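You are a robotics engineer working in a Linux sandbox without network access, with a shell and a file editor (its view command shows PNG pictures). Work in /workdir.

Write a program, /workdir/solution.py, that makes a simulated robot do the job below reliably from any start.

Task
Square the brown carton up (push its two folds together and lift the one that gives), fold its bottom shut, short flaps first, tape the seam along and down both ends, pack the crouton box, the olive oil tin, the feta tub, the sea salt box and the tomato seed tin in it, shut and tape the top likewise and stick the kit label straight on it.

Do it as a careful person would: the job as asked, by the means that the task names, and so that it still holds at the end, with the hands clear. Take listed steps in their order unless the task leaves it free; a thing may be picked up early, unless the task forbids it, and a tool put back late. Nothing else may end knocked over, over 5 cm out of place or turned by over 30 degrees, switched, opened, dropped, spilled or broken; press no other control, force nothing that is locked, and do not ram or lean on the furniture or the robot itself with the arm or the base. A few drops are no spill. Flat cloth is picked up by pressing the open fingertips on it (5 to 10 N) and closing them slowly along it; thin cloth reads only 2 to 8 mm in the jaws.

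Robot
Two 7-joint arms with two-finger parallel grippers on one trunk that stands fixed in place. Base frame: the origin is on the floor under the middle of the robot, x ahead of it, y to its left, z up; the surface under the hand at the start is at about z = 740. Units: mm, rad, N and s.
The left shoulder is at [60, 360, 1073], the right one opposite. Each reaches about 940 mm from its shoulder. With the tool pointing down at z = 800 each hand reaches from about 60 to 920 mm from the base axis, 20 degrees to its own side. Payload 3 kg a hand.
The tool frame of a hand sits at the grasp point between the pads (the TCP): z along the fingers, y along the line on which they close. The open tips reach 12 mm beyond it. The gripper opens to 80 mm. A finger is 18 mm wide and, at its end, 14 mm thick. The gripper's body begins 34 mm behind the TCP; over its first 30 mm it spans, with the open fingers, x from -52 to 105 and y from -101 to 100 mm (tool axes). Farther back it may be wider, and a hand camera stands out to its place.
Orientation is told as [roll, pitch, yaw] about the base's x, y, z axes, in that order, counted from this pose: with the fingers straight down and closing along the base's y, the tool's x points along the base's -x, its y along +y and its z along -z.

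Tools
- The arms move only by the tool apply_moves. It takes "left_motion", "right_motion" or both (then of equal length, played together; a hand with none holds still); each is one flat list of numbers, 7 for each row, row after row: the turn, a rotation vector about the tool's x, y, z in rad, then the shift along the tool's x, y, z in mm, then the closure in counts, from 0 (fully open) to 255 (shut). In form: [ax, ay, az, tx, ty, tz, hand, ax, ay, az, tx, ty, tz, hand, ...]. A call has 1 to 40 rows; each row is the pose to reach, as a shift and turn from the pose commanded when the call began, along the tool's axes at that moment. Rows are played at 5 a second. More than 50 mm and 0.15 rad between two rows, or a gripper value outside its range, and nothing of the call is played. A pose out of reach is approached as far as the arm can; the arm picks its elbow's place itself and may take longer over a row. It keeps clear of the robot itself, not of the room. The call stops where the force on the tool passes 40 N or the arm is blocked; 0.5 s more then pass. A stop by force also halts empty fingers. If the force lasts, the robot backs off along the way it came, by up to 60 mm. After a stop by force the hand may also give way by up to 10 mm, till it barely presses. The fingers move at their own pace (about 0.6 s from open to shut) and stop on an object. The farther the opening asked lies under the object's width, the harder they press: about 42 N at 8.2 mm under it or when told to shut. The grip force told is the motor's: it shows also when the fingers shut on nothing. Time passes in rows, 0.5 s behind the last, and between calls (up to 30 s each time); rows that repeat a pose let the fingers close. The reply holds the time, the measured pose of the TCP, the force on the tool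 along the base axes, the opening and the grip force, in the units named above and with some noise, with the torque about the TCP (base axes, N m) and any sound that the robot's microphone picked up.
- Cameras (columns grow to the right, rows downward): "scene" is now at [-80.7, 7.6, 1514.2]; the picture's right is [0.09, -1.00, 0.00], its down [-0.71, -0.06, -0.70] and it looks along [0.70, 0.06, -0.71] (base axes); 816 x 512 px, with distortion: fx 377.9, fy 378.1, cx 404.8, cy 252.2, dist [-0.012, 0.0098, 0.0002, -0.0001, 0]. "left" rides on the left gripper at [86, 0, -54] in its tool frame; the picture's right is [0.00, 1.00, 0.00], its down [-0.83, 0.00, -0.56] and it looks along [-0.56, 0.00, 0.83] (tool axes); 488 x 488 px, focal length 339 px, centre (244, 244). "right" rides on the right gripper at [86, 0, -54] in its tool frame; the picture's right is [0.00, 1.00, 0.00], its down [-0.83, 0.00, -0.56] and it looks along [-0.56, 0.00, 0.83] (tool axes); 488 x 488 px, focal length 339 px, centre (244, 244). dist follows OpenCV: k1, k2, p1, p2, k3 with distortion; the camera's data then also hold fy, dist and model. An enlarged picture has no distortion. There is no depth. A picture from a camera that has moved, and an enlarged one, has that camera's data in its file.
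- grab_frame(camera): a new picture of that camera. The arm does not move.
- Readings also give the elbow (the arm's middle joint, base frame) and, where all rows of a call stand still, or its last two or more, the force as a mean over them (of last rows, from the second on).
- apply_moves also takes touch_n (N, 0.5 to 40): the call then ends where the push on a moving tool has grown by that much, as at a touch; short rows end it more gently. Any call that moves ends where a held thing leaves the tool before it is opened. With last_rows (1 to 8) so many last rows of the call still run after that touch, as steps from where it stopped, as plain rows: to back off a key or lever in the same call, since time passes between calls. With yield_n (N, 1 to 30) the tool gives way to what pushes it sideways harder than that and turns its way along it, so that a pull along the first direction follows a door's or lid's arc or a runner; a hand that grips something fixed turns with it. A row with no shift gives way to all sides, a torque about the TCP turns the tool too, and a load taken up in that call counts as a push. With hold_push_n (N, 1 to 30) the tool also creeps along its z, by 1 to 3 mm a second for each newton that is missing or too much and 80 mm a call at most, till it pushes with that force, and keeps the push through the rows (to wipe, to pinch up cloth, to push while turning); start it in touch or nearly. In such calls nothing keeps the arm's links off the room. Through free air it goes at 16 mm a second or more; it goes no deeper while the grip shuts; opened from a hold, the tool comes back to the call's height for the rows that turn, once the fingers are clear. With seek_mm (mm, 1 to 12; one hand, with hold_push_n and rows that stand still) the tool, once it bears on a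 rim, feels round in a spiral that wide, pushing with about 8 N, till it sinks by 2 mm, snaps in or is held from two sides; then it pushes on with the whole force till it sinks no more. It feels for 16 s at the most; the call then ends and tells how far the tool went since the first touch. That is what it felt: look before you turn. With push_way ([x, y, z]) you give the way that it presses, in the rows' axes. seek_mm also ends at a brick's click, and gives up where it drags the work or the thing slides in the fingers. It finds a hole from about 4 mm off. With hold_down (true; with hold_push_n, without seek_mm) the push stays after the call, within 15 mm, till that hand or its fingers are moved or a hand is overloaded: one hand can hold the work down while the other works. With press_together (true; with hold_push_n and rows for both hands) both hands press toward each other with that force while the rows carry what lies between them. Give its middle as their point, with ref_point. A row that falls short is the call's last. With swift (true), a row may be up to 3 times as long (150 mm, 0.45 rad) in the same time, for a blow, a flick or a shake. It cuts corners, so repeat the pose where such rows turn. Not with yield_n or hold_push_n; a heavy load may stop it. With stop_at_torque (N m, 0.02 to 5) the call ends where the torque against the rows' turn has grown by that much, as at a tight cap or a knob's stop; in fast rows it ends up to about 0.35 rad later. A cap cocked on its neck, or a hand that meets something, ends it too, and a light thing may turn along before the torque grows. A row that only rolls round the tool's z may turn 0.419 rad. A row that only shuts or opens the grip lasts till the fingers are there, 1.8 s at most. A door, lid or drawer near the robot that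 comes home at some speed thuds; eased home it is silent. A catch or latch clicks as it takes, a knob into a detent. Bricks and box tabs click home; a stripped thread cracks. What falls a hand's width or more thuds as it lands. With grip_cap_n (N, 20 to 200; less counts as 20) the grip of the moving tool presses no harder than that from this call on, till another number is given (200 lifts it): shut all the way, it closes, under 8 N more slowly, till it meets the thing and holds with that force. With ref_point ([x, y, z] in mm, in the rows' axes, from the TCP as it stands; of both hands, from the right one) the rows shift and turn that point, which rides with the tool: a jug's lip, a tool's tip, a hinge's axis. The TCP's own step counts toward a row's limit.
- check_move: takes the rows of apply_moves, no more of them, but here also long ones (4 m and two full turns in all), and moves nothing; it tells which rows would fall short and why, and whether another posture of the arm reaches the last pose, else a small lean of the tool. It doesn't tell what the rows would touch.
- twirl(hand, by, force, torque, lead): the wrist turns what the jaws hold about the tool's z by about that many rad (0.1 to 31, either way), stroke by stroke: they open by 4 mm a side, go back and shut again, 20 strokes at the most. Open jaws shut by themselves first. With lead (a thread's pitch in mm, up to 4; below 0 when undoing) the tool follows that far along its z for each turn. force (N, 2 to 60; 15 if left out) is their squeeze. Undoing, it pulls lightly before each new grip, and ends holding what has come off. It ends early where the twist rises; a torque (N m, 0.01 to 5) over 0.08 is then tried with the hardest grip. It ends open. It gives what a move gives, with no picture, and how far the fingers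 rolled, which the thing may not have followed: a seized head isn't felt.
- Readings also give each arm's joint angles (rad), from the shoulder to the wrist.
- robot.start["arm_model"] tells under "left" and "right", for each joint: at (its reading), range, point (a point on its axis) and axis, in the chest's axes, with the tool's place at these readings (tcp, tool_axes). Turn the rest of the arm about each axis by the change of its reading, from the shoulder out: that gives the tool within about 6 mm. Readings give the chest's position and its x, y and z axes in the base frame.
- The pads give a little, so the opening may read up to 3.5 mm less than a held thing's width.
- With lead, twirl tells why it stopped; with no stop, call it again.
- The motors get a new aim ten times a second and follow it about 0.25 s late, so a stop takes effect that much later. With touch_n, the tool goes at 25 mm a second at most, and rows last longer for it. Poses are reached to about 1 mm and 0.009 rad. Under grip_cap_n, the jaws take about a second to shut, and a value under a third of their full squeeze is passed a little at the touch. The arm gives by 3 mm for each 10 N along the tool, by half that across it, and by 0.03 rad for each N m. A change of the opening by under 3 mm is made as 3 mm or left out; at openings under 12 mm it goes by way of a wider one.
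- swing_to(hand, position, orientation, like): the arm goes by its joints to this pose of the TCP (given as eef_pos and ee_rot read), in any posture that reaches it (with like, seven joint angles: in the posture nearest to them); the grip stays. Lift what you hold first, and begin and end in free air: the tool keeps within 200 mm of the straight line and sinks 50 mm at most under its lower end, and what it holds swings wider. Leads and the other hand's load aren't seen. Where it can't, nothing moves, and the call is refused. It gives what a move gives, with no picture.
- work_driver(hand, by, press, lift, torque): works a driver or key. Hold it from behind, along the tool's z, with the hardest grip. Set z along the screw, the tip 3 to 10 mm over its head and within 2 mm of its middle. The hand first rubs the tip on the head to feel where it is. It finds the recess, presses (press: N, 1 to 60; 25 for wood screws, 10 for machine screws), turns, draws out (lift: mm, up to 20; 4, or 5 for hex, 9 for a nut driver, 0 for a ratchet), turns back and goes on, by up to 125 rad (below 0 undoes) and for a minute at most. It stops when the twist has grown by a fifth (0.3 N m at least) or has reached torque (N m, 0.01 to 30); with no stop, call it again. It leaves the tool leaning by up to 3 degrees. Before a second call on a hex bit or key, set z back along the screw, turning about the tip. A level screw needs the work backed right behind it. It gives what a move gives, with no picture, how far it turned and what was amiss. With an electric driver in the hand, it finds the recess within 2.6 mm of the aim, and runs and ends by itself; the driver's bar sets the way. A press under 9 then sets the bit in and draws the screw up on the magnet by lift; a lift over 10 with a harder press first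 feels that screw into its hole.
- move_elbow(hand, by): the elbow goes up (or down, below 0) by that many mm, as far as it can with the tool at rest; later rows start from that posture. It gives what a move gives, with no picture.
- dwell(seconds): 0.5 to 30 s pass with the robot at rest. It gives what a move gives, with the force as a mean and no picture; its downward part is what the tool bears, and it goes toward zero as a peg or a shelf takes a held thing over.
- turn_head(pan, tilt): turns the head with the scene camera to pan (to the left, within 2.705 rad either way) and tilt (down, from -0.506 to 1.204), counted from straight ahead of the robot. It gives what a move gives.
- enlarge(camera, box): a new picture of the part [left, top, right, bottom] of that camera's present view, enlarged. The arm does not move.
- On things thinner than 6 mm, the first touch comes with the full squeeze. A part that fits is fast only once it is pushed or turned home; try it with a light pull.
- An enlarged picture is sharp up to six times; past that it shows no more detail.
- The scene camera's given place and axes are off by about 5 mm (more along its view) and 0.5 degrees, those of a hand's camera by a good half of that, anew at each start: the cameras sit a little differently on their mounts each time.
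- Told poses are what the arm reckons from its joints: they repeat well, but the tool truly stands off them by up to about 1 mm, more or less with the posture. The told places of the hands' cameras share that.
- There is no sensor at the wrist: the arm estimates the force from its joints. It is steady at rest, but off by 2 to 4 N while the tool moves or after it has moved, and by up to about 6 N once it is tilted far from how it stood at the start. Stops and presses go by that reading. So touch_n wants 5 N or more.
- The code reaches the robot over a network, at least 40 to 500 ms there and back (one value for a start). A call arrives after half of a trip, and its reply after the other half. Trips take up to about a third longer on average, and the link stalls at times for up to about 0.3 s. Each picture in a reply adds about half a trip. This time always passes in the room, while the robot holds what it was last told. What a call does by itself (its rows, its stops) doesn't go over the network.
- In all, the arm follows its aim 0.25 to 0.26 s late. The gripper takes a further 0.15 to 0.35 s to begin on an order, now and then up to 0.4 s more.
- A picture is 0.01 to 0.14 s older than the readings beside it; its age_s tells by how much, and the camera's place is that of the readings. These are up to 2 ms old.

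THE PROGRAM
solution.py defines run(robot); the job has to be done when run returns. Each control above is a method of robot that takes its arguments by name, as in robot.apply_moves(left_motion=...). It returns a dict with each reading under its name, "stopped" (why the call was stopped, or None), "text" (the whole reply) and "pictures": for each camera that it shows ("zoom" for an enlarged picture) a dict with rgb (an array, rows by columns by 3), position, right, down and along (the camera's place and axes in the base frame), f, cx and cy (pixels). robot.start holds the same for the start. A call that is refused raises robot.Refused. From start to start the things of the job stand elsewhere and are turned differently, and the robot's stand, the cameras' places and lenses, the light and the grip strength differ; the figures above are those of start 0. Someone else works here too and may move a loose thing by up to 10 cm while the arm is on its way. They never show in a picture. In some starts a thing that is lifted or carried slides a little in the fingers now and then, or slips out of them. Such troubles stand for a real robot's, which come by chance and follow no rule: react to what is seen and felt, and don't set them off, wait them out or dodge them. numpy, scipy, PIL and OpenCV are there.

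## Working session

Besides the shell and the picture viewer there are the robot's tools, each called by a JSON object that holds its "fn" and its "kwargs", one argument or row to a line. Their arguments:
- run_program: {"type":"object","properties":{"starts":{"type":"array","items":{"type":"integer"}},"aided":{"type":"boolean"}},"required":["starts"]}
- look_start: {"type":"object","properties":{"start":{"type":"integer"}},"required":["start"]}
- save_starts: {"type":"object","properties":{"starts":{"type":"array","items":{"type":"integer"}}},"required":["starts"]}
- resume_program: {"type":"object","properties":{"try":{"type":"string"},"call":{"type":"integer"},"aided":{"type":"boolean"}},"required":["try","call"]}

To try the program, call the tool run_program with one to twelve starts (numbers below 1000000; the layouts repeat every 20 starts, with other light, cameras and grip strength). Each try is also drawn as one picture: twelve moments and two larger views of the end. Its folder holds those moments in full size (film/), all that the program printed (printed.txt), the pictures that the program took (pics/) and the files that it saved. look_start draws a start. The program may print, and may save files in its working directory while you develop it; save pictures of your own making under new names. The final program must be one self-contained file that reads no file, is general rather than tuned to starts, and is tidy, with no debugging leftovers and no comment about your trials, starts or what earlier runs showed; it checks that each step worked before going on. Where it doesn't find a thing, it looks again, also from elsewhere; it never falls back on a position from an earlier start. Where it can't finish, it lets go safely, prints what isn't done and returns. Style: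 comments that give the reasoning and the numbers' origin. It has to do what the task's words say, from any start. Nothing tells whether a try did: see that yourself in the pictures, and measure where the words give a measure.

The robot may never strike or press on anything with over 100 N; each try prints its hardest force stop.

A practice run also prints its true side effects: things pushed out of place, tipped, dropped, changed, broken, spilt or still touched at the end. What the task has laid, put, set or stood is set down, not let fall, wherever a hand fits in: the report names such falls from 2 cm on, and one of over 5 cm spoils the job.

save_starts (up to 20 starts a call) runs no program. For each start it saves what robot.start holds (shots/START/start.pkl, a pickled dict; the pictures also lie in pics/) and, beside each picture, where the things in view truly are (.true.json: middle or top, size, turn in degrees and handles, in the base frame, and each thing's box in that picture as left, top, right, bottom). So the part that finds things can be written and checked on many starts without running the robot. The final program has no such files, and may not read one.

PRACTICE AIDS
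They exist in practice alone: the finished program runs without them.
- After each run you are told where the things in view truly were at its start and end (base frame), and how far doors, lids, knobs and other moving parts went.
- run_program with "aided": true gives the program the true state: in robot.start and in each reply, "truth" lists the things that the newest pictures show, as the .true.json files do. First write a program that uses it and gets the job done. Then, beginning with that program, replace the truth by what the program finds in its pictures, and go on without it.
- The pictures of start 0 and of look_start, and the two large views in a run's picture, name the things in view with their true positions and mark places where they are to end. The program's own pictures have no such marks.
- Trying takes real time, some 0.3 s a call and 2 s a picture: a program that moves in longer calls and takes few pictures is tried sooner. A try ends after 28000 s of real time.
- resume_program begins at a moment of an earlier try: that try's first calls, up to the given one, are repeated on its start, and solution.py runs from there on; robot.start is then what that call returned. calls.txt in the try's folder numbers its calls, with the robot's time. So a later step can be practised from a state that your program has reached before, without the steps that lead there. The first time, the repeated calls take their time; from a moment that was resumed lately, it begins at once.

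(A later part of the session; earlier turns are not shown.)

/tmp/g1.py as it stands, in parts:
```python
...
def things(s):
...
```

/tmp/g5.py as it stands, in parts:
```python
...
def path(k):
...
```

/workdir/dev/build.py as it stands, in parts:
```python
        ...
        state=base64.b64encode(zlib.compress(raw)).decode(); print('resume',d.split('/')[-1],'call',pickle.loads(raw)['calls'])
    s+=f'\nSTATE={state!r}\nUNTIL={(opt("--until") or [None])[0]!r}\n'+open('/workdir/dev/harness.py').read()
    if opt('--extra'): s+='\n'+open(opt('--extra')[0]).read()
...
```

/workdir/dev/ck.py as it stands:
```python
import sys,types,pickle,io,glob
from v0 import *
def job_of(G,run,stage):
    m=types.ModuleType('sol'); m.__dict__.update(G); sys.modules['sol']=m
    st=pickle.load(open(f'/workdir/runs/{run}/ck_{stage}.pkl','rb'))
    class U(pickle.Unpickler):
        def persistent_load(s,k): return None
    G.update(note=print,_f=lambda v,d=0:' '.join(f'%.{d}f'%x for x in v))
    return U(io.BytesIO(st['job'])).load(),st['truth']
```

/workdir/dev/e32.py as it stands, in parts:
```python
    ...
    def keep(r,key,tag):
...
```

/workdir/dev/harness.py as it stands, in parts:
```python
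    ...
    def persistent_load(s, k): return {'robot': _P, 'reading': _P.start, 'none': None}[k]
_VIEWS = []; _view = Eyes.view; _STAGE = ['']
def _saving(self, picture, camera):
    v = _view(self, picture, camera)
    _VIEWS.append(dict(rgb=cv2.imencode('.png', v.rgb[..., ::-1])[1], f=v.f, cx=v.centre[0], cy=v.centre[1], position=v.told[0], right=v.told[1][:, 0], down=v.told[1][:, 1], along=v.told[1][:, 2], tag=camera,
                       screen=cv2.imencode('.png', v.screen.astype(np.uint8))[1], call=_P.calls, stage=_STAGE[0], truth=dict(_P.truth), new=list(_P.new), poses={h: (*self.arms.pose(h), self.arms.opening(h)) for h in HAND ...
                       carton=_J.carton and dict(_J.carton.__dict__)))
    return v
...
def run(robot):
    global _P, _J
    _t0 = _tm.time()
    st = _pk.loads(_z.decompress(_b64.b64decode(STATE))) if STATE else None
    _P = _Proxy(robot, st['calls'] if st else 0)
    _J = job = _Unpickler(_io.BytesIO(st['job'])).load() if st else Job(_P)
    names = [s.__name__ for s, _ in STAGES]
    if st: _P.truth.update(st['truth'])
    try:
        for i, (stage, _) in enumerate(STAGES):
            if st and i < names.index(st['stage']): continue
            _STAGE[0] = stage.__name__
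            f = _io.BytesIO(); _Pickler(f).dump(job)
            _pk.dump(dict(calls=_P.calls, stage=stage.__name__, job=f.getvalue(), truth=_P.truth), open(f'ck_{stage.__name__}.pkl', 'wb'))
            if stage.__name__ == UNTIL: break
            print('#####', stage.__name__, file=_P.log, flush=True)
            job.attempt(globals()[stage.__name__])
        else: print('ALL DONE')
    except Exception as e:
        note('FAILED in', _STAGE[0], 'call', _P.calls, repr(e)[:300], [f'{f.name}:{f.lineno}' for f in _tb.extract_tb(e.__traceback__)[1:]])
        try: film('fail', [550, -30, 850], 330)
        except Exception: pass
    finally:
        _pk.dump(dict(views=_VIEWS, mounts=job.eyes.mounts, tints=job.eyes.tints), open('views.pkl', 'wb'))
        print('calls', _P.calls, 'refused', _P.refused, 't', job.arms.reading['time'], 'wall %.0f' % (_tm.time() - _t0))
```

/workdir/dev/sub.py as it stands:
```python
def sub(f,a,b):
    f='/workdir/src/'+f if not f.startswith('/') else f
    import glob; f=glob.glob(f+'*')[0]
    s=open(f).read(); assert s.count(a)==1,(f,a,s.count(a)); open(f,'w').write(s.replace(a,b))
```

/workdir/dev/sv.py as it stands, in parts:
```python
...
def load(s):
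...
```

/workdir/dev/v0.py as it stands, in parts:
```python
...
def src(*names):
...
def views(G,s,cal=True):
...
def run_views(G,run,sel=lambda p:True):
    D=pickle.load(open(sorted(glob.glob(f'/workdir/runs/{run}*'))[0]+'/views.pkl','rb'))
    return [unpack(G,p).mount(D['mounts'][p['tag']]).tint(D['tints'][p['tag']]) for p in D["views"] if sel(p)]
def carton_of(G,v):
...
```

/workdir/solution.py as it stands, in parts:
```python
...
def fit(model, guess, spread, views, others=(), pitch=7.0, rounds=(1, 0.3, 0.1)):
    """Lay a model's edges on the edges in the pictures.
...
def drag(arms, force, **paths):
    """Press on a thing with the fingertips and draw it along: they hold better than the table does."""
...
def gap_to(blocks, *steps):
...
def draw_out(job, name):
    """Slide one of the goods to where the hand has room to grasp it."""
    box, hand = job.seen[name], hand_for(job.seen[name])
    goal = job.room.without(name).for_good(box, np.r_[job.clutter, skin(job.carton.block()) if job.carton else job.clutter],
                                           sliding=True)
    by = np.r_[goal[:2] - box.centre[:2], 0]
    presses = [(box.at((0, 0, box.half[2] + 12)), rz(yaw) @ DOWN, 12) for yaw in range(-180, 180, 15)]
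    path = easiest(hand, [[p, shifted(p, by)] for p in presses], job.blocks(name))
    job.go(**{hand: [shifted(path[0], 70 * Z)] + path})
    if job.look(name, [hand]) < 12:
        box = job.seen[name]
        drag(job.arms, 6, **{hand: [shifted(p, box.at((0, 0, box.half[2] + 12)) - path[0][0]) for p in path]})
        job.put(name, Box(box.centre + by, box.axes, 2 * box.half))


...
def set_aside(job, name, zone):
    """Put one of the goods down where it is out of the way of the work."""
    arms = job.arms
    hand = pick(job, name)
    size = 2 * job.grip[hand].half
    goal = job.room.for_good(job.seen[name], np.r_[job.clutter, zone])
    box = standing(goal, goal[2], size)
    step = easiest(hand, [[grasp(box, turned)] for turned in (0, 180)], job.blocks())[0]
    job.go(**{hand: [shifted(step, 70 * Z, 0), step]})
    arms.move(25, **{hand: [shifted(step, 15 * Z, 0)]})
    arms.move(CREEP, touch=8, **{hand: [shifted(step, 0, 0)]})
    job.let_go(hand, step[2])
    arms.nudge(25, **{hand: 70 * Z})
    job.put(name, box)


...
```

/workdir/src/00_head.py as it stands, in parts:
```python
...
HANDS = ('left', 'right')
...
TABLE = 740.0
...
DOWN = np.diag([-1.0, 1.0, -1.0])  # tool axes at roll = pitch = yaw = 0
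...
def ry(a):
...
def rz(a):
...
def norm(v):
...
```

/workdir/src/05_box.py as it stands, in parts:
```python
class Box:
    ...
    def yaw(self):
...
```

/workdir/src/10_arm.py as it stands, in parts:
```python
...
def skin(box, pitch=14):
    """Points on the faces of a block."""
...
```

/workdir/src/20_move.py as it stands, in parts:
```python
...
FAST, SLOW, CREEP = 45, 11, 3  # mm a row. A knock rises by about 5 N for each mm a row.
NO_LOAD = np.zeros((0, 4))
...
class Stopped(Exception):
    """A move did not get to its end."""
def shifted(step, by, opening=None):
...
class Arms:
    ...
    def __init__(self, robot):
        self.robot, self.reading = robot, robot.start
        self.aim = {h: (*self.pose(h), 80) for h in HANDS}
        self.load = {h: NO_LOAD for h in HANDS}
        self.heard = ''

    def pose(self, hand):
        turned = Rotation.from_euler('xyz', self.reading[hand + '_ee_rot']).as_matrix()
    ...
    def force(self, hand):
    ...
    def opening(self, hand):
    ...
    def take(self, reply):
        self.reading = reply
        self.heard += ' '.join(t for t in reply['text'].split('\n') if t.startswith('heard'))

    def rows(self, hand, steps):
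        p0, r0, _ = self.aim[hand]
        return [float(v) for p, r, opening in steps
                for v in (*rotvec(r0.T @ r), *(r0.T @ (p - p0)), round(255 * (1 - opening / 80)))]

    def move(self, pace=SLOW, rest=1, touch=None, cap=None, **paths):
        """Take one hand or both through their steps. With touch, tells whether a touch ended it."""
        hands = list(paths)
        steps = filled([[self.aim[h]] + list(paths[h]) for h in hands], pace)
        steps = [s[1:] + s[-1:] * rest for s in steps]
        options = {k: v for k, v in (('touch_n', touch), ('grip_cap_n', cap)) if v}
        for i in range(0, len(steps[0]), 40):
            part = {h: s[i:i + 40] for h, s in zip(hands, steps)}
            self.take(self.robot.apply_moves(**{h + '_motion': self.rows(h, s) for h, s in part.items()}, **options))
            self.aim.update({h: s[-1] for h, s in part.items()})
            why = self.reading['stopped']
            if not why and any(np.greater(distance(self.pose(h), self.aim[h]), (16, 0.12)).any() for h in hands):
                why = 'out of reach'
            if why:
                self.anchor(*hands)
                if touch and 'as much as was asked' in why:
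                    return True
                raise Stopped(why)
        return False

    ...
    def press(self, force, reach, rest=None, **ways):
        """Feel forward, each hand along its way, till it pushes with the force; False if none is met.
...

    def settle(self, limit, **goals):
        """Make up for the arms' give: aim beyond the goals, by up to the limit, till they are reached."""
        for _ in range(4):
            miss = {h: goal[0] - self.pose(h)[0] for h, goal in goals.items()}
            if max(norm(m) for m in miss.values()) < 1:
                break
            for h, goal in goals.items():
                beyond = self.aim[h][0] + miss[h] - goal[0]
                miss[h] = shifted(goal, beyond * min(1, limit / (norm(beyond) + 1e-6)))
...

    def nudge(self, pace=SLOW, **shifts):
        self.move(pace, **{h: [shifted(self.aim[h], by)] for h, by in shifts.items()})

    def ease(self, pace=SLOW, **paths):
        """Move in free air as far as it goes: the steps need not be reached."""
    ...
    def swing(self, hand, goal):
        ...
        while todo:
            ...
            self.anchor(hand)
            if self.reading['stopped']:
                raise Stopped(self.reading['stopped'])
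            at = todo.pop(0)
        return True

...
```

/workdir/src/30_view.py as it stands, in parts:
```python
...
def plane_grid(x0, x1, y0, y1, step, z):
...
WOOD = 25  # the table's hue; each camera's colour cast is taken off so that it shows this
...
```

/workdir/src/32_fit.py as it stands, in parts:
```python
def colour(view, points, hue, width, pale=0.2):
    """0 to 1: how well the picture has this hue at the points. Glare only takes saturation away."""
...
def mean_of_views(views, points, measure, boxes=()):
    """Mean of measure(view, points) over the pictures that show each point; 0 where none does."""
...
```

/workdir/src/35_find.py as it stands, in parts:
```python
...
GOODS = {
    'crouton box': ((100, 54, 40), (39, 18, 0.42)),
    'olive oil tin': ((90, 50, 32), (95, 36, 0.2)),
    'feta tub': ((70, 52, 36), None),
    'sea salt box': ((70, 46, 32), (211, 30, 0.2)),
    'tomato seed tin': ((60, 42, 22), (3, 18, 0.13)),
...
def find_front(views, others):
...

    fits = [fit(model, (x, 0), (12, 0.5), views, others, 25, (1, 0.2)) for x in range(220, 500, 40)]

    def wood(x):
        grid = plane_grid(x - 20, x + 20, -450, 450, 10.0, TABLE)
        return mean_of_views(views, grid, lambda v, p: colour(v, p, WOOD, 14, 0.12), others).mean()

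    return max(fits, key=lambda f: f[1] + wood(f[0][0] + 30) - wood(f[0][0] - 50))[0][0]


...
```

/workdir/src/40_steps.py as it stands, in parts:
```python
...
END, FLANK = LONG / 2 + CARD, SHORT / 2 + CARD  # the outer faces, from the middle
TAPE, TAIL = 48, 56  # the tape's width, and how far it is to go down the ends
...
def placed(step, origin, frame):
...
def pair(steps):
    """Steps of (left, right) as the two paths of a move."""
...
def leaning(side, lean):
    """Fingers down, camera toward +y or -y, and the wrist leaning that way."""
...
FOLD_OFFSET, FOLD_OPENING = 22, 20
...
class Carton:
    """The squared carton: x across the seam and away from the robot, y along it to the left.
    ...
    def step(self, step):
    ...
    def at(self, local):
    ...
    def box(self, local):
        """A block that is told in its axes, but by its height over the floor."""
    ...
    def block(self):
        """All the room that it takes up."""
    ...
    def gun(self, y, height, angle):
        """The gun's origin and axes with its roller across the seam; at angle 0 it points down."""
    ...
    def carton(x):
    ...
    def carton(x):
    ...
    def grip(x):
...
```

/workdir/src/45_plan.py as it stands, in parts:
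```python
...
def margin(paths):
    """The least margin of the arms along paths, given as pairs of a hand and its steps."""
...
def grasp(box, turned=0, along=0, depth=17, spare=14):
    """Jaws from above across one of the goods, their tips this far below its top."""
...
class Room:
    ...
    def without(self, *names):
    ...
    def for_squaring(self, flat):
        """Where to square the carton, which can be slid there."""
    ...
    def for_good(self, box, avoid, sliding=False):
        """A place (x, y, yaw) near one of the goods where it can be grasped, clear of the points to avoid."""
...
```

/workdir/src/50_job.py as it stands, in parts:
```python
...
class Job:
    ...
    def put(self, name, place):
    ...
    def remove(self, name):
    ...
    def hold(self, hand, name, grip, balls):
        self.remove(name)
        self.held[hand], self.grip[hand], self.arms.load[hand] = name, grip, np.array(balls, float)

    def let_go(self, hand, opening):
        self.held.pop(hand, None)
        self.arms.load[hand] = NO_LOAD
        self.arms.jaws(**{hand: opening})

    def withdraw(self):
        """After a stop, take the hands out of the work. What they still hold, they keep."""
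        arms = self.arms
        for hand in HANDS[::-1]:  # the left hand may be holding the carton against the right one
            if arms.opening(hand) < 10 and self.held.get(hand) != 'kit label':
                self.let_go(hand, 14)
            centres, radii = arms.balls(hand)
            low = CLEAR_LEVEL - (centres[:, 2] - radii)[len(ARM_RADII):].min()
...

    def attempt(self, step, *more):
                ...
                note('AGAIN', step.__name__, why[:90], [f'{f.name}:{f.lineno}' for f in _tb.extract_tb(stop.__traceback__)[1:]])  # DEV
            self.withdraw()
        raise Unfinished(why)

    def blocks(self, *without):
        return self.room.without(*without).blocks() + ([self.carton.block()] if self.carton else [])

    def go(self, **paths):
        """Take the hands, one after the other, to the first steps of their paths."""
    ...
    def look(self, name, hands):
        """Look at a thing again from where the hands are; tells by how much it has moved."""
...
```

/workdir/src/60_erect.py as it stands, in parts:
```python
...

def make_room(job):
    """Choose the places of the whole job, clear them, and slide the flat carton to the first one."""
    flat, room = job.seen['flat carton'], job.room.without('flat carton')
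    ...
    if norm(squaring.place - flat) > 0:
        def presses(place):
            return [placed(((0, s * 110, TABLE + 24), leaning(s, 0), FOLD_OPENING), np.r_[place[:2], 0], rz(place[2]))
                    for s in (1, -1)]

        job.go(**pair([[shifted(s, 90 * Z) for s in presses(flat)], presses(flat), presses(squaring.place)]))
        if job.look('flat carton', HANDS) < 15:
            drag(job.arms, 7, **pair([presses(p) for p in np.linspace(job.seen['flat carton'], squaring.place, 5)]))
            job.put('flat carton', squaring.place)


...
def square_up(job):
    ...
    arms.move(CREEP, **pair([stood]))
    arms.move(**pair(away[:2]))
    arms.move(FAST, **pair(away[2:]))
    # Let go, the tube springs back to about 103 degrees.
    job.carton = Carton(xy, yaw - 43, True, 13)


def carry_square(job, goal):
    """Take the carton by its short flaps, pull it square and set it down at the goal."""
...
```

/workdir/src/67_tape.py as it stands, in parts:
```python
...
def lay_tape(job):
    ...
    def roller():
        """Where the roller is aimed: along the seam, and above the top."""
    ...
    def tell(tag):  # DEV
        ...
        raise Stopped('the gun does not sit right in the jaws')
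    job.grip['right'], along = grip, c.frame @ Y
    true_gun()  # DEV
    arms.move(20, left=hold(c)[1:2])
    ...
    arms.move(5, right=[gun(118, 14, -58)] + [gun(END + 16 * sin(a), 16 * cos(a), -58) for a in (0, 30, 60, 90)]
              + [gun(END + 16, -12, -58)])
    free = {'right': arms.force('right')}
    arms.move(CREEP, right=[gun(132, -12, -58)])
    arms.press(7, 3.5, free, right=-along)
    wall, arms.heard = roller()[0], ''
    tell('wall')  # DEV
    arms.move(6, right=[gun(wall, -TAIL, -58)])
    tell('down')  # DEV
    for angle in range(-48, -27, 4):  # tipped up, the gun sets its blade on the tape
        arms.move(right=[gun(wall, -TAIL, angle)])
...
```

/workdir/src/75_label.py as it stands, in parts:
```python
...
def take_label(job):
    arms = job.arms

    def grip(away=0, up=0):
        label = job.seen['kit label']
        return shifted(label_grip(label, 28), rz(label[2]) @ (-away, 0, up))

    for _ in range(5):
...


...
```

```bash
cd /workdir; for s in 2 3 5 8 9; do echo == $s; grep -E "^# (wall|down|-[0-9]+ |taped)" runs/076_start$s/log.txt | cut -c1-110; done
```

```text
== 2
# wall -129.0 -45.0 F 1 -1 -6 T -0.8 0.0 -0.1 | -3 -0 18 1 False
# wall 127.7 -12.0 F 1 9 -6 T 0.4 -0.3 -0.3 | -1 3 17 0 False
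# down 127.7 -56.0 F 1 5 -7 T 0.2 -0.2 -0.5 | -2 -4 14 0 False
# -28 127.7 -56.0 F 1 4 -8 T 0.1 -0.2 -0.3 | -2 -3 14 0 True
# taped 1.00 1.00 0.42 0.37 0.55 0.00
# wall -127.0 -45.0 F 0 -2 -6 T -0.8 -0.1 -0.1 | -3 -1 16 1 False
# wall 128.3 -12.0 F -1 10 -4 T 0.4 -0.2 -0.4 | -1 4 17 0 False
# down 128.3 -56.0 F 3 4 -5 T 0.4 0.1 -0.4 | -2 -4 16 0 False
# -32 128.3 -56.0 F 1 4 -8 T 0.2 -0.3 -0.2 | -2 -4 16 0 True
# taped 1.00 1.00 0.42 0.59 0.57 0.00
# wall -125.0 -45.0 F 2 -0 -5 T -0.9 -0.0 -0.2 | -2 0 18 1 False
# wall 128.4 -12.0 F -0 10 -3 T 0.6 0.0 -0.3 | -1 2 16 0 False
# down 128.4 -56.0 F 0 10 -5 T 0.5 -0.1 -0.4 | -1 2 15 1 False
# -40 128.4 -56.0 F -0 8 -7 T 0.3 -0.3 -0.2 | -1 2 16 1 True
# taped 1.00 1.00 1.00 0.38 0.57 0.58
# wall grip ['-1 9 3', '-0 -7 1']
# wall -127.0 -45.0 F 1 -1 -6 T -0.8 -0.2 -0.2 | -3 0 15 1 False
# wall 128.2 -12.0 F 1 9 -4 T 0.7 -0.2 -0.3 | -4 4 15 0 False
# down 128.2 -56.0 F 1 10 -5 T 0.6 -0.3 -0.4 | -4 4 15 2 True
# -48 128.2 -56.0 F 2 8 -6 T 0.7 -0.0 -0.3 | -2 3 15 2 True
# taped 1.00 1.00 1.00 0.55 0.53 0.41
== 3
# wall -129.0 -45.0 F 3 -5 -2 T -0.9 0.6 -0.1 | -1 -4 22 1 False
# wall 128.0 -12.0 F 3 5 -3 T 0.5 0.4 -0.4 | 1 4 16 0 False
# down 128.0 -56.0 F 3 5 -1 T 0.6 0.5 -0.3 | 0 2 16 1 False
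# -40 128.0 -56.0 F 3 4 -3 T 0.4 0.6 -0.3 | 0 3 16 1 True
# taped 1.00 1.00 1.00 0.76 0.61 0.66
# wall grip ['-1 6 1', '-0 -5 0']
# wall -127.0 -45.0 F 3 -6 -3 T -0.7 0.4 0.2 | -2 -3 19 1 False
# wall 128.5 -12.0 F 4 6 -3 T 0.5 0.4 -0.3 | -2 5 15 0 False
# down 128.5 -56.0 F 4 3 -1 T 0.4 0.6 -0.1 | -1 4 15 2 True
# -48 128.5 -56.0 F 2 3 -4 T 0.4 0.4 -0.2 | -1 4 15 2 True
# taped 1.00 1.00 1.00 0.73 0.62 0.65
== 5
# wall -127.0 -45.0 F 2 -5 -5 T -0.7 -0.3 0.3 | -4 0 22 1 False
# wall 132.0 -12.0 F -1 6 -3 T 0.6 -0.2 0.3 | -1 2 15 0 False
# down 132.0 -56.0 F -0 6 -2 T 0.5 -0.1 0.3 | -2 2 15 1 False
# -40 132.0 -56.0 F -1 4 -5 T 0.8 -0.3 0.3 | -2 2 15 1 True
# taped 1.00 1.00 1.00 0.75 0.51 0.68
# wall grip ['-0 10 1', '-1 -8 0']
# wall -127.0 -45.0 F -0 -8 -5 T -0.5 -0.2 0.4 | -3 1 20 1 False
# wall 132.0 -12.0 F -0 6 -4 T 0.6 -0.3 0.3 | -5 2 16 0 False
# down 132.0 -56.0 F 1 4 -2 T 0.9 -0.2 0.6 | -5 2 16 2 True
# -48 132.0 -56.0 F 1 4 -4 T 0.7 -0.2 0.4 | -5 2 16 2 True
# taped 1.00 1.00 1.00 0.77 0.43 0.59
== 8
# wall -127.0 -45.0 F -3 -7 -2 T -0.4 -0.4 0.4 | 1 1 20 1 False
# wall 131.3 -12.0 F -4 5 -2 T 0.9 -0.3 0.1 | 0 4 15 0 False
# down 131.3 -56.0 F -4 3 -1 T 1.0 -0.2 0.4 | 1 2 15 1 False
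# -40 131.3 -56.0 F -3 4 -4 T 0.8 -0.3 -0.0 | 1 2 15 1 True
# taped 1.00 1.00 1.00 0.72 0.51 0.71
# wall grip ['-0 7 -1', '1 -8 -2']
# wall -127.0 -45.0 F -0 -6 -3 T -0.4 -0.2 0.2 | 1 0 21 1 False
# wall 130.5 -12.0 F -2 6 -1 T 1.0 -0.0 0.0 | -2 3 15 0 False
# down 130.5 -56.0 F -2 4 1 T 1.1 0.0 0.1 | -2 3 15 2 True
# -48 130.5 -56.0 F -3 6 -4 T 1.0 -0.3 0.0 | -2 3 15 2 True
# taped 1.00 1.00 1.00 0.69 0.53 0.70
== 9
# wall -127.0 -45.0 F 0 -8 -5 T -0.9 0.3 0.4 | -2 -1 17 1 False
# wall 130.1 -12.0 F -1 3 -1 T 0.9 0.6 0.6 | -0 1 16 0 False
# down 130.1 -56.0 F 2 3 -1 T 0.8 0.4 0.5 | -0 1 16 1 False
# -40 130.1 -56.0 F -1 2 -4 T 0.8 0.4 0.4 | -1 -0 16 1 True
# taped 1.00 1.00 1.00 0.52 0.59 0.52
# wall grip ['-2 7 2', '1 -7 -1']
# wall -129.0 -45.0 F 0 -8 -4 T -0.8 0.3 0.4 | -1 0 16 1 False
# wall 129.9 -12.0 F 2 3 -2 T 0.8 0.3 0.4 | -2 1 14 0 False
# down 129.9 -56.0 F 1 3 -2 T 1.0 0.4 0.3 | -2 1 14 2 True
# -48 129.9 -56.0 F 1 1 -3 T 0.7 0.6 0.3 | -2 0 14 2 True
# taped 1.00 1.00 1.00 0.56 0.56 0.49
```

```bash
cd /workdir && grep -n -E "^# (wall 12[0-9]|down|end )" runs/076_start2/log.txt | cut -c1-40 | head -4; n=$(grep -n -E "^# end " runs/076_start2/log.txt | head -1 | cut -d: -f1); sed -n "$((n+8)),$((n+32))p" runs/076_start2/log.txt | sed 's/<attempt<tape<tape_bottom<attempt//' | cut -c1-190; cat dev/lg; ls runs | tail -14
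```

```text
243:# end 112.0 6.5 F -2 2 -3 T 0.1 -0.3
261:# wall 127.7 -12.0 F 1 9 -6 T 0.4 -0
263:# down 127.7 -56.0 F 1 5 -7 T 0.2 -0
359:# end 112.0 5.1 F -0 3 1 T 0.1 -0.2 
227 move<press<lay_tape t419.9 l:627 -77 940 F -0 -0 4 o17 r:476 174 1079 F -1 4 -6 o22
228 move<press<lay_tape t421.2 l:627 -77 940 F -2 1 8 o17 r:476 174 1079 F -1 4 -6 o22
229 move<press<lay_tape t422.4 l:627 -76 940 F -2 2 11 o17 r:476 174 1079 F -2 6 -6 o22
230 move<press<lay_tape t423.6 l:627 -76 940 F -2 2 15 o17 r:476 174 1079 F -2 5 -6 o22
231 move<press<lay_tape t424.8 l:627 -76 940 F -2 2 17 o17 r:475 174 1079 F -1 5 -7 o22
# held 112.0 24.0 F 0 5 -7 T 0.0 -0.1 -0.4 | -2 2 17 7 False
232 move<lay_tape t428.6 l:627 -76 940 F -3 3 17 o17 r:466 200 1043 F -2 6 -7 o22
233 move<lay_tape t430.2 l:627 -76 940 F -2 2 17 o17 r:468 193 1043 F -1 4 -6 o22
234 move<press<lay_tape t431.4 l:627 -77 940 F -2 2 17 o17 r:469 191 1044 F -2 7 -7 o22
235 move<press<lay_tape t432.6 l:627 -77 940 F -2 2 17 o17 r:469 190 1044 F -3 9 -6 o22 heard: rip
# wall 127.7 -12.0 F 1 9 -6 T 0.4 -0.3 -0.3 | -1 3 17 0 False
236 move<lay_tape t435.1 l:627 -80 940 F -0 -4 14 o17 r:470 189 1000 F -1 6 -7 o24 [brown at 493 -96 876 y-68 t90 d8] [tape INr 26 -15 22 -55 -6 -27 y-70 t89 d8]
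# down 127.7 -56.0 F 1 5 -7 T 0.2 -0.2 -0.5 | -2 -4 14 0 False
237 move<lay_tape t436.9 l:627 -80 940 F -0 -3 14 o17 r:479 167 1020 F -2 4 -8 o23
238 move<lay_tape t438.3 l:627 -80 940 F -0 -4 14 o17 r:482 158 1028 F -0 4 -8 o23 [tape INr 26 -16 23 -55 -4 -26 y-70 t90 d3]
239 move<lay_tape t439.7 l:627 -80 940 F -0 -4 14 o17 r:486 147 1034 F -2 5 -7 o23
240 move<lay_tape t441.1 l:627 -80 940 F -0 -4 14 o17 r:491 137 1040 F -3 4 -6 o22
241 move<lay_tape t442.5 l:627 -80 940 F -1 -3 14 o17 r:495 126 1045 F -1 4 -6 o22
242 move<lay_tape t444.3 l:627 -80 940 F -1 -4 14 o17 r:499 116 1050 F -0 4 -8 o22 heard: snap
# -28 127.7 -56.0 F 1 4 -8 T 0.1 -0.2 -0.3 | -2 -3 14 0 True
243 move<lay_tape t445.9 l:627 -80 940 F -1 -4 14 o17 r:491 136 1050 F 0 2 -7 o22
244 move<ease<lay_tape t449.5 l:627 -80 940 F -0 -3 14 o17 r:465 202 1086 F -2 4 -8 o22 [tape INr 26 -17 22 -54 -1 -26 y-70 t89 d3]
245 move<ease<lay_tape t451.4 l:626 -77 1042 F -1 -0 0 o17 r:465 202 1086 F -2 4 -8 o22
246 swing<travel<go<stand_by<lay_tape t453.7 l:627 297 1116 F -0 -0 0 o17 r:465 201 1086 F -2 4 -8 o22
247 swing<travel<go<stand_by<lay_tape t455.6 l:415 544 1108 F -1 -1 -0 o17 r:465 202 1087 F -1 4 -7 o22
#!/bin/bash
# lg RUN FROM TO : log lines by call number, shortened
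awk -v a=$2 -v b=$3 '{ if ($1+0>0) n=$1+0; if (n>=a && n<=b) print }' /workdir/runs/$1/log.txt | sed -E 's/<(shut|tape)_(bottom|top)//; s/<(shut|tape|pack|square_up|stick_label) / /; s/^([0-9]+) move</\1 /; s/travel<go</go</; s/ t([0-9]+)\.[0-9]/ t\1/' | cut -c1-${4:-210}
075_start6
075_start7
076_start1
076_start10
076_start11
076_start12
076_start2
076_start3
076_start4
076_start5
076_start6
076_start7
076_start8
076_start9
```

```bash
cd /workdir && cat > /tmp/e1.py <<'EOF'
from sub import sub
sub('35_', '''    fits = [fit(model, (x, 0), (12, 0.5), views, others, 25, (1, 0.2)) for x in range(220, 500, 40)]

    def wood(x):
        grid = plane_grid(x - 20, x + 20, -450, 450, 10.0, TABLE)
        return mean_of_views(views, grid, lambda v, p: colour(v, p, WOOD, 14, 0.12), others).mean()

    return max(fits, key=lambda f: f[1] + wood(f[0][0] + 30) - wood(f[0][0] - 50))[0][0]
''', '''    return max((fit(model, (x, 0), (12, 0.5), views, others, 25, (1, 0.2)) for x in range(220, 500, 40)),
               key=lambda f: f[1])[0][0]
''')
# lost things
sub('20_', '''        self.load = {h: NO_LOAD for h in HANDS}
        self.heard = \'\'
''', '''        self.load = {h: NO_LOAD for h in HANDS}
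        self.width = {}  # the opening with which a hand took what it holds
        self.heard = \'\'
''')
sub('20_', '''        self.heard += ' '.join(t for t in reply['text'].split('\\n') if t.startswith('heard'))
''', '''        self.heard += ' '.join(t for t in reply['text'].split('\\n') if t.startswith('heard'))

    def trouble(self):
        """Why the last call was stopped, or None. A thing can also slip out between two calls."""
        empty = [h for h, width in self.width.items() if self.opening(h) < width - 8]
        return f'({empty[0]} hand): the held thing left the tool' if empty else self.reading['stopped']
''')
sub('20_', "            why = self.reading['stopped']\n", "            why = self.trouble()\n")
sub('20_', '''            if self.reading['stopped']:
                raise Stopped(self.reading['stopped'])
''', '''            if self.trouble():
                raise Stopped(self.trouble())
''')
a=open('/workdir/src/20_move.py').read(); i=a.index('    def settle('); j=a.index('    def nudge(')
open('/workdir/src/20_move.py','w').write(a[:i]+a[j:])
sub('50_', '''np.array(balls, float)

    def let_go(self, hand, opening):
        self.held.pop(hand, None)
''', '''np.array(balls, float)
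        self.arms.width[hand] = self.arms.opening(hand)

    def let_go(self, hand, opening):
        self.held.pop(hand, None)
        self.arms.width.pop(hand, None)
''')
sub('50_', '''    def withdraw(self):
        """After a stop, take the hands out of the work. What they still hold, they keep."""
        arms = self.arms
        for hand in HANDS[::-1]:  # the left hand may be holding the carton against the right one
            if arms.opening(hand) < 10 and self.held.get(hand) != 'kit label':
                self.let_go(hand, 14)
''', '''    def withdraw(self, why):
        """After a stop, take the hands out of the work. What they still hold, they keep."""
        arms = self.arms
        arms.take(arms.robot.dwell(seconds=1.5))  # jaws that have lost a thing shut, and the thing comes to rest
        for hand in HANDS:
            if self.held.get(hand) == 'kit label':
                if f'({hand} hand): the held thing left' in why:
                    self.let_go(hand, 14)
            elif arms.opening(hand) < max(10, arms.width.get(hand, 0) - 8):
                self.let_go(hand, arms.opening(hand) + 14)
        for hand in HANDS[::-1]:  # the left hand may be holding the carton against the right one
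''')
sub('50_', '''        for _ in range(4):
            try:
                return step(self, *more)
''', '''        why = None
        for _ in range(5):
            try:
                if why:
                    self.withdraw(why)
                return step(self, *more)
''')
sub('50_', '''  # DEV
            self.withdraw()
''', '''  # DEV
''')
sub('50_', '''    def blocks(self, *without):
        return self.room.without(*without).blocks() + ([self.carton.block()] if self.carton else [])
''', '''    def round_about(self, *without):
        """The room with the carton in it, and without these things."""
        room = self.room.without(*without)
        room.things['carton'] = [self.carton.block()] if self.carton else []
        return room

    def blocks(self, *without):
        return self.round_about(*without).blocks()
''')
sub('55_', '''    goal = job.room.without(name).for_good(box, np.r_[job.clutter, skin(job.carton.block()) if job.carton else job.clutter],
                                           sliding=True)
    by = np.r_[goal[:2] - box.centre[:2], 0]
    presses = [(box.at((0, 0, box.half[2] + 12)), rz(yaw) @ DOWN, 12) for yaw in range(-180, 180, 15)]
''', '''    by = np.r_[job.round_about(name).for_good(box, job.clutter, sliding=True)[:2] - box.centre[:2], 0]
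    presses = [(box.at((0, 0, box.half[2] + 12)), rz(yaw) @ ry(lean) @ DOWN, 12)
               for lean in (0, -12) for yaw in range(-180, 180, 15)]
''')
sub('55_', "job.room.for_good(job.seen[name], np.r_[job.clutter, zone])", "job.round_about().for_good(job.seen[name], np.r_[job.clutter, zone])")
# flat drag
sub('60_', '''        def presses(place):
            return [placed(((0, s * 110, TABLE + 24), leaning(s, 0), FOLD_OPENING), np.r_[place[:2], 0], rz(place[2]))
                    for s in (1, -1)]

        job.go(**pair([[shifted(s, 90 * Z) for s in presses(flat)], presses(flat), presses(squaring.place)]))
        if job.look('flat carton', HANDS) < 15:
            drag(job.arms, 7, **pair([presses(p) for p in np.linspace(job.seen['flat carton'], squaring.place, 5)]))
            job.put('flat carton', squaring.place)
''', '''        slide_flat(job, squaring.place)
''')
sub('60_', '''def make_room(job):
''', '''def slide_flat(job, goal):
    """Draw the flat carton to the goal with both hands, pressing on it where they reach best."""
    def paths(x, y):
        places = np.linspace(job.seen['flat carton'], goal, 5)
        return pair([[placed(((x, y + s * 100, TABLE + 24), leaning(s, 0), FOLD_OPENING), np.r_[p[:2], 0], rz(p[2]))
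                      for s in (1, -1)] for p in places])

    def worth(spot):
        way = paths(*spot)
        return (min(margin(way.items()), 0.2) + min(gap_to(job.blocks('flat carton'), *way['left'], *way['right']), 14) / 50
                - norm(spot) / 5000)

    spot = max(itertools.product((0, -80), (0, 70, -70)), key=worth)
    job.go(**{h: [shifted(path[0], 90 * Z), *path] for h, path in paths(*spot).items()})
    if job.look('flat carton', HANDS) < 15:
        drag(job.arms, 7, **paths(*spot))
        job.put('flat carton', goal)


def make_room(job):
''')
sub('60_', '''    arms = job.arms
    for _ in range(5):
        make_room(job)
''', '''    arms = job.arms
    if job.carton:
        return
    for _ in range(5):
        make_room(job)
''')
sub('60_', '''    arms.move(**pair(away[:2]))
    arms.move(FAST, **pair(away[2:]))
    # Let go, the tube springs back to about 103 degrees.
    job.carton = Carton(xy, yaw - 43, True, 13)
''', '''    # Let go, the tube springs back to about 103 degrees.
    job.carton = Carton(xy, yaw - 43, True, 13)
    arms.move(**pair(away[:2]))
    arms.ease(FAST, **pair(away[2:]))
''')
# end wall
sub('67_', '''    free = {'right': arms.force('right')}
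    arms.move(CREEP, right=[gun(132, -12, -58)])
    arms.press(7, 3.5, free, right=-along)
    wall, arms.heard = roller()[0], \'\'
    tell('wall')  # DEV
    arms.move(6, right=[gun(wall, -TAIL, -58)])
    tell('down')  # DEV
''', '''    # Pushed down the wall ahead of the hand, it would dig in and shove the carton. So it presses step by step.
    wall = END + 9
    for height in (-14, -35, -TAIL):
        arms.move(6, right=[gun(wall + 8, roller()[1], -58), gun(wall + 8, height, -58)])
        arms.heard = \'\'
        for wall in np.arange(wall + 1.5, END + 1, -1.5):
            arms.move(CREEP, right=[gun(wall, height, -58)])
            if 'rip' in arms.heard:
                break
        tell('wall')  # DEV
''')
sub('67_', '''              + [gun(END + 16, -12, -58)])''', '''              + [gun(END + 17, -14, -58)])''')
sub('67_', "    job.grip['right'], along = grip, c.frame @ Y\n", "    job.grip['right'] = grip\n")
h=open('/workdir/dev/harness.py').read()
h=h.replace("_VIEWS = []; _view","_VIEWS = open('views.pk', 'wb'); _view").replace("    _VIEWS.append(dict(rgb","    _pk.dump(dict(rgb").replace("carton=_J.carton and dict(_J.carton.__dict__)))","carton=_J.carton and dict(_J.carton.__dict__)), _VIEWS); _VIEWS.flush()")
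h=h.replace("dict(views=_VIEWS, mounts","dict(mounts")
open('/workdir/dev/harness.py','w').write(h)
v=open('/workdir/dev/v0.py').read()
v=v.replace("""    D=pickle.load(open(sorted(glob.glob(f'/workdir/runs/{run}*'))[0]+'/views.pkl','rb'))
""","""    d=sorted(glob.glob(f'/workdir/runs/{run}*'))[0]; D=pickle.load(open(d+'/views.pkl','rb'))
    if 'views' not in D:
        D['views']=[]; f=open(d+'/views.pk','rb')
        while f.peek(1): D['views'].append(pickle.load(f))
""")
open('/workdir/dev/v0.py','w').write(v)
EOF
./py /tmp/e1.py && ./py dev/build.py && cat > /tmp/t1.py <<'EOF'
from ck import *
G=src(); globals().update(G)
job,T=job_of(G,'076_start12','pack')
c=job.carton; print(c.xy,c.yaw)
name='sea salt box'; box=job.seen[name]
print((box.centre-c.origin)@c.frame, box.yaw()-c.yaw)
for n in list(GOODS)[:3]: job.remove(n)
print([gap_to(job.blocks(name),grasp(box,t)) for t in (0,180)])
g=job.round_about(name).for_good(box,job.clutter,sliding=True); print(g, box.centre)
by=np.r_[g[:2]-box.centre[:2],0]
for lean in (0,12,-12):
  print(lean,[round(gap_to(job.blocks(name),p,shifted(p,by))) for p in [(box.at((0, 0, box.half[2] + 12)), rz(yaw) @ ry(lean) @ DOWN, 12) for yaw in range(-180,180,15)]])
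job,T=job_of(G,'076_start10','square_up')
flat=job.seen['flat carton']; goal=job.room.without('flat carton').for_squaring(flat).place; print(flat,goal)
for x,y in itertools.product((0, -80), (0, 70, -70)):
    w=pair([[placed(((x, y + s * 100, TABLE + 24), leaning(s, 0), FOLD_OPENING), np.r_[p[:2], 0], rz(p[2])) for s in (1, -1)] for p in np.linspace(flat,goal,5)])
    print(x,y,margin(w.items()),gap_to(job.blocks('flat carton'), *w['left'], *w['right']))
EOF
./py /tmp/t1.py
```

```text
[609.48083401 -19.73580222] 24.577539398669753
[203.6087503  153.14715574 -82.5       ] 153.78954290725432
[np.float64(-19.46282533773435), np.float64(-19.46282533773435)]
[730.9448459  114.2219356  178.36708231] [730.9448459 204.2219356 756.       ]
0 [2, 2, 2, 2, 8, -8, -25, -28, -27, -27, -19, -7, -26, -31, -30, -28, -19, -8, -25, -28, -27, -27, -19, -6]
12 [-6, 1, 4, 6, -9, -25, -34, -31, -26, -24, -15, -6, -16, -19, -19, -17, -9, -2, -22, -26, -28, -34, -32, -23]
-12 [-2, -5, -8, -8, -8, -8, -22, -26, -28, -34, -32, -23, -26, -45, -45, -42, -31, -25, -34, -31, -26, -24, -15, -2]
[ 7.41477526e+02 -2.39913866e+02  2.20933110e-01] [ 621.47752601 -199.91386629    0.        ]
0 0 -1 16.303714650960014
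0 70 -1 -5.0
0 -70 -1 12.0
-80 0 0.5140655097436375 -6.04321138229869
-80 70 0.7145217420672414 -12.0
-80 -70 -1 16.1427123946065
```

```bash
cd /workdir && cat > /tmp/t1.py <<'EOF'
from ck import *
G=src(); globals().update(G)
job,T=job_of(G,'076_start12','pack')
name='sea salt box'; box=job.seen[name]
for n,b in job.round_about(name).things.items(): print(n,b[-1].centre.round(), round(b[-1].yaw()), [round(gap_to(b,grasp(box,t))) for t in (0,180)])
job,T=job_of(G,'076_start10','square_up')
flat=job.seen['flat carton']; goal=job.room.without('flat carton').for_squaring(flat).place; print(flat,goal)
for x,y in ((-80,0),(-80,70),(-40,40),(-110,0)):
    w=pair([[placed(((x, y + s * 100, TABLE + 24), leaning(s, 0), FOLD_OPENING), np.r_[p[:2], 0], rz(p[2])) for s in (1, -1)] for p in np.linspace(flat,goal,5)])
    print(x,y,margin(w.items()),[(n,b[-1].centre.round(),round(gap_to(b, *w['left'], *w['right']))) for n,b in job.room.things.items() if gap_to(b, *w['left'], *w['right'])<20])
EOF
./py /tmp/t1.py; ls runs/076_start12/ runs/076_start12/film | head -40
```

```text
leaflet [1250.  362.  847.] 0 [301, 352]
kit label [780. 301. 778.] 0 [-19, -19]
crouton box [535. 261. 760.] 0 [100, 54]
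olive oil tin [656. 314. 756.] 87 [43, 43]
feta tub [575. 447. 758.] 14 [159, 159]
tomato seed tin [ 471. -521.  751.] 21 [633, 633]
tape gun [ 661. -370.  742.] 2 [397, 397]
carton [609. -20. 837.] 25 [49, 49]
[ 7.41477526e+02 -2.39913866e+02  2.20933110e-01] [ 621.47752601 -199.91386629    0.        ]
-80 0 0.5140655097436375 [('flat carton', array([ 741., -240.,  746.]), -1), ('tomato seed tin', array([ 498., -310.,  751.]), -6)]
-80 70 0.7145217420672414 [('flat carton', array([ 741., -240.,  746.]), -1), ('feta tub', array([545., -26., 758.]), -12)]
-40 40 0.46257104978720553 [('flat carton', array([ 741., -240.,  746.]), -1), ('feta tub', array([545., -26., 758.]), -8)]
-110 0 0.6342853847899872 [('flat carton', array([ 741., -240.,  746.]), -1), ('tomato seed tin', array([ 498., -310.,  751.]), -10)]
runs/076_start12/:
calls.txt
ck_pack.pkl
ck_shut_bottom.pkl
ck_square_up.pkl
ck_stand_square.pkl
ck_survey.pkl
ck_tape_bottom.pkl
ck_turn_upright.pkl
f0466_fail.png
film
film.png
log.txt
pics
printed.txt
solution.py
views.pkl

runs/076_start12/film:
00_0s.png
01_37s.png
02_66s.png
03_102s.png
04_145s.png
05_203s.png
06_254s.png
07_353s.png
08_487s.png
09_634s.png
10_703s.png
11_805s.png
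```

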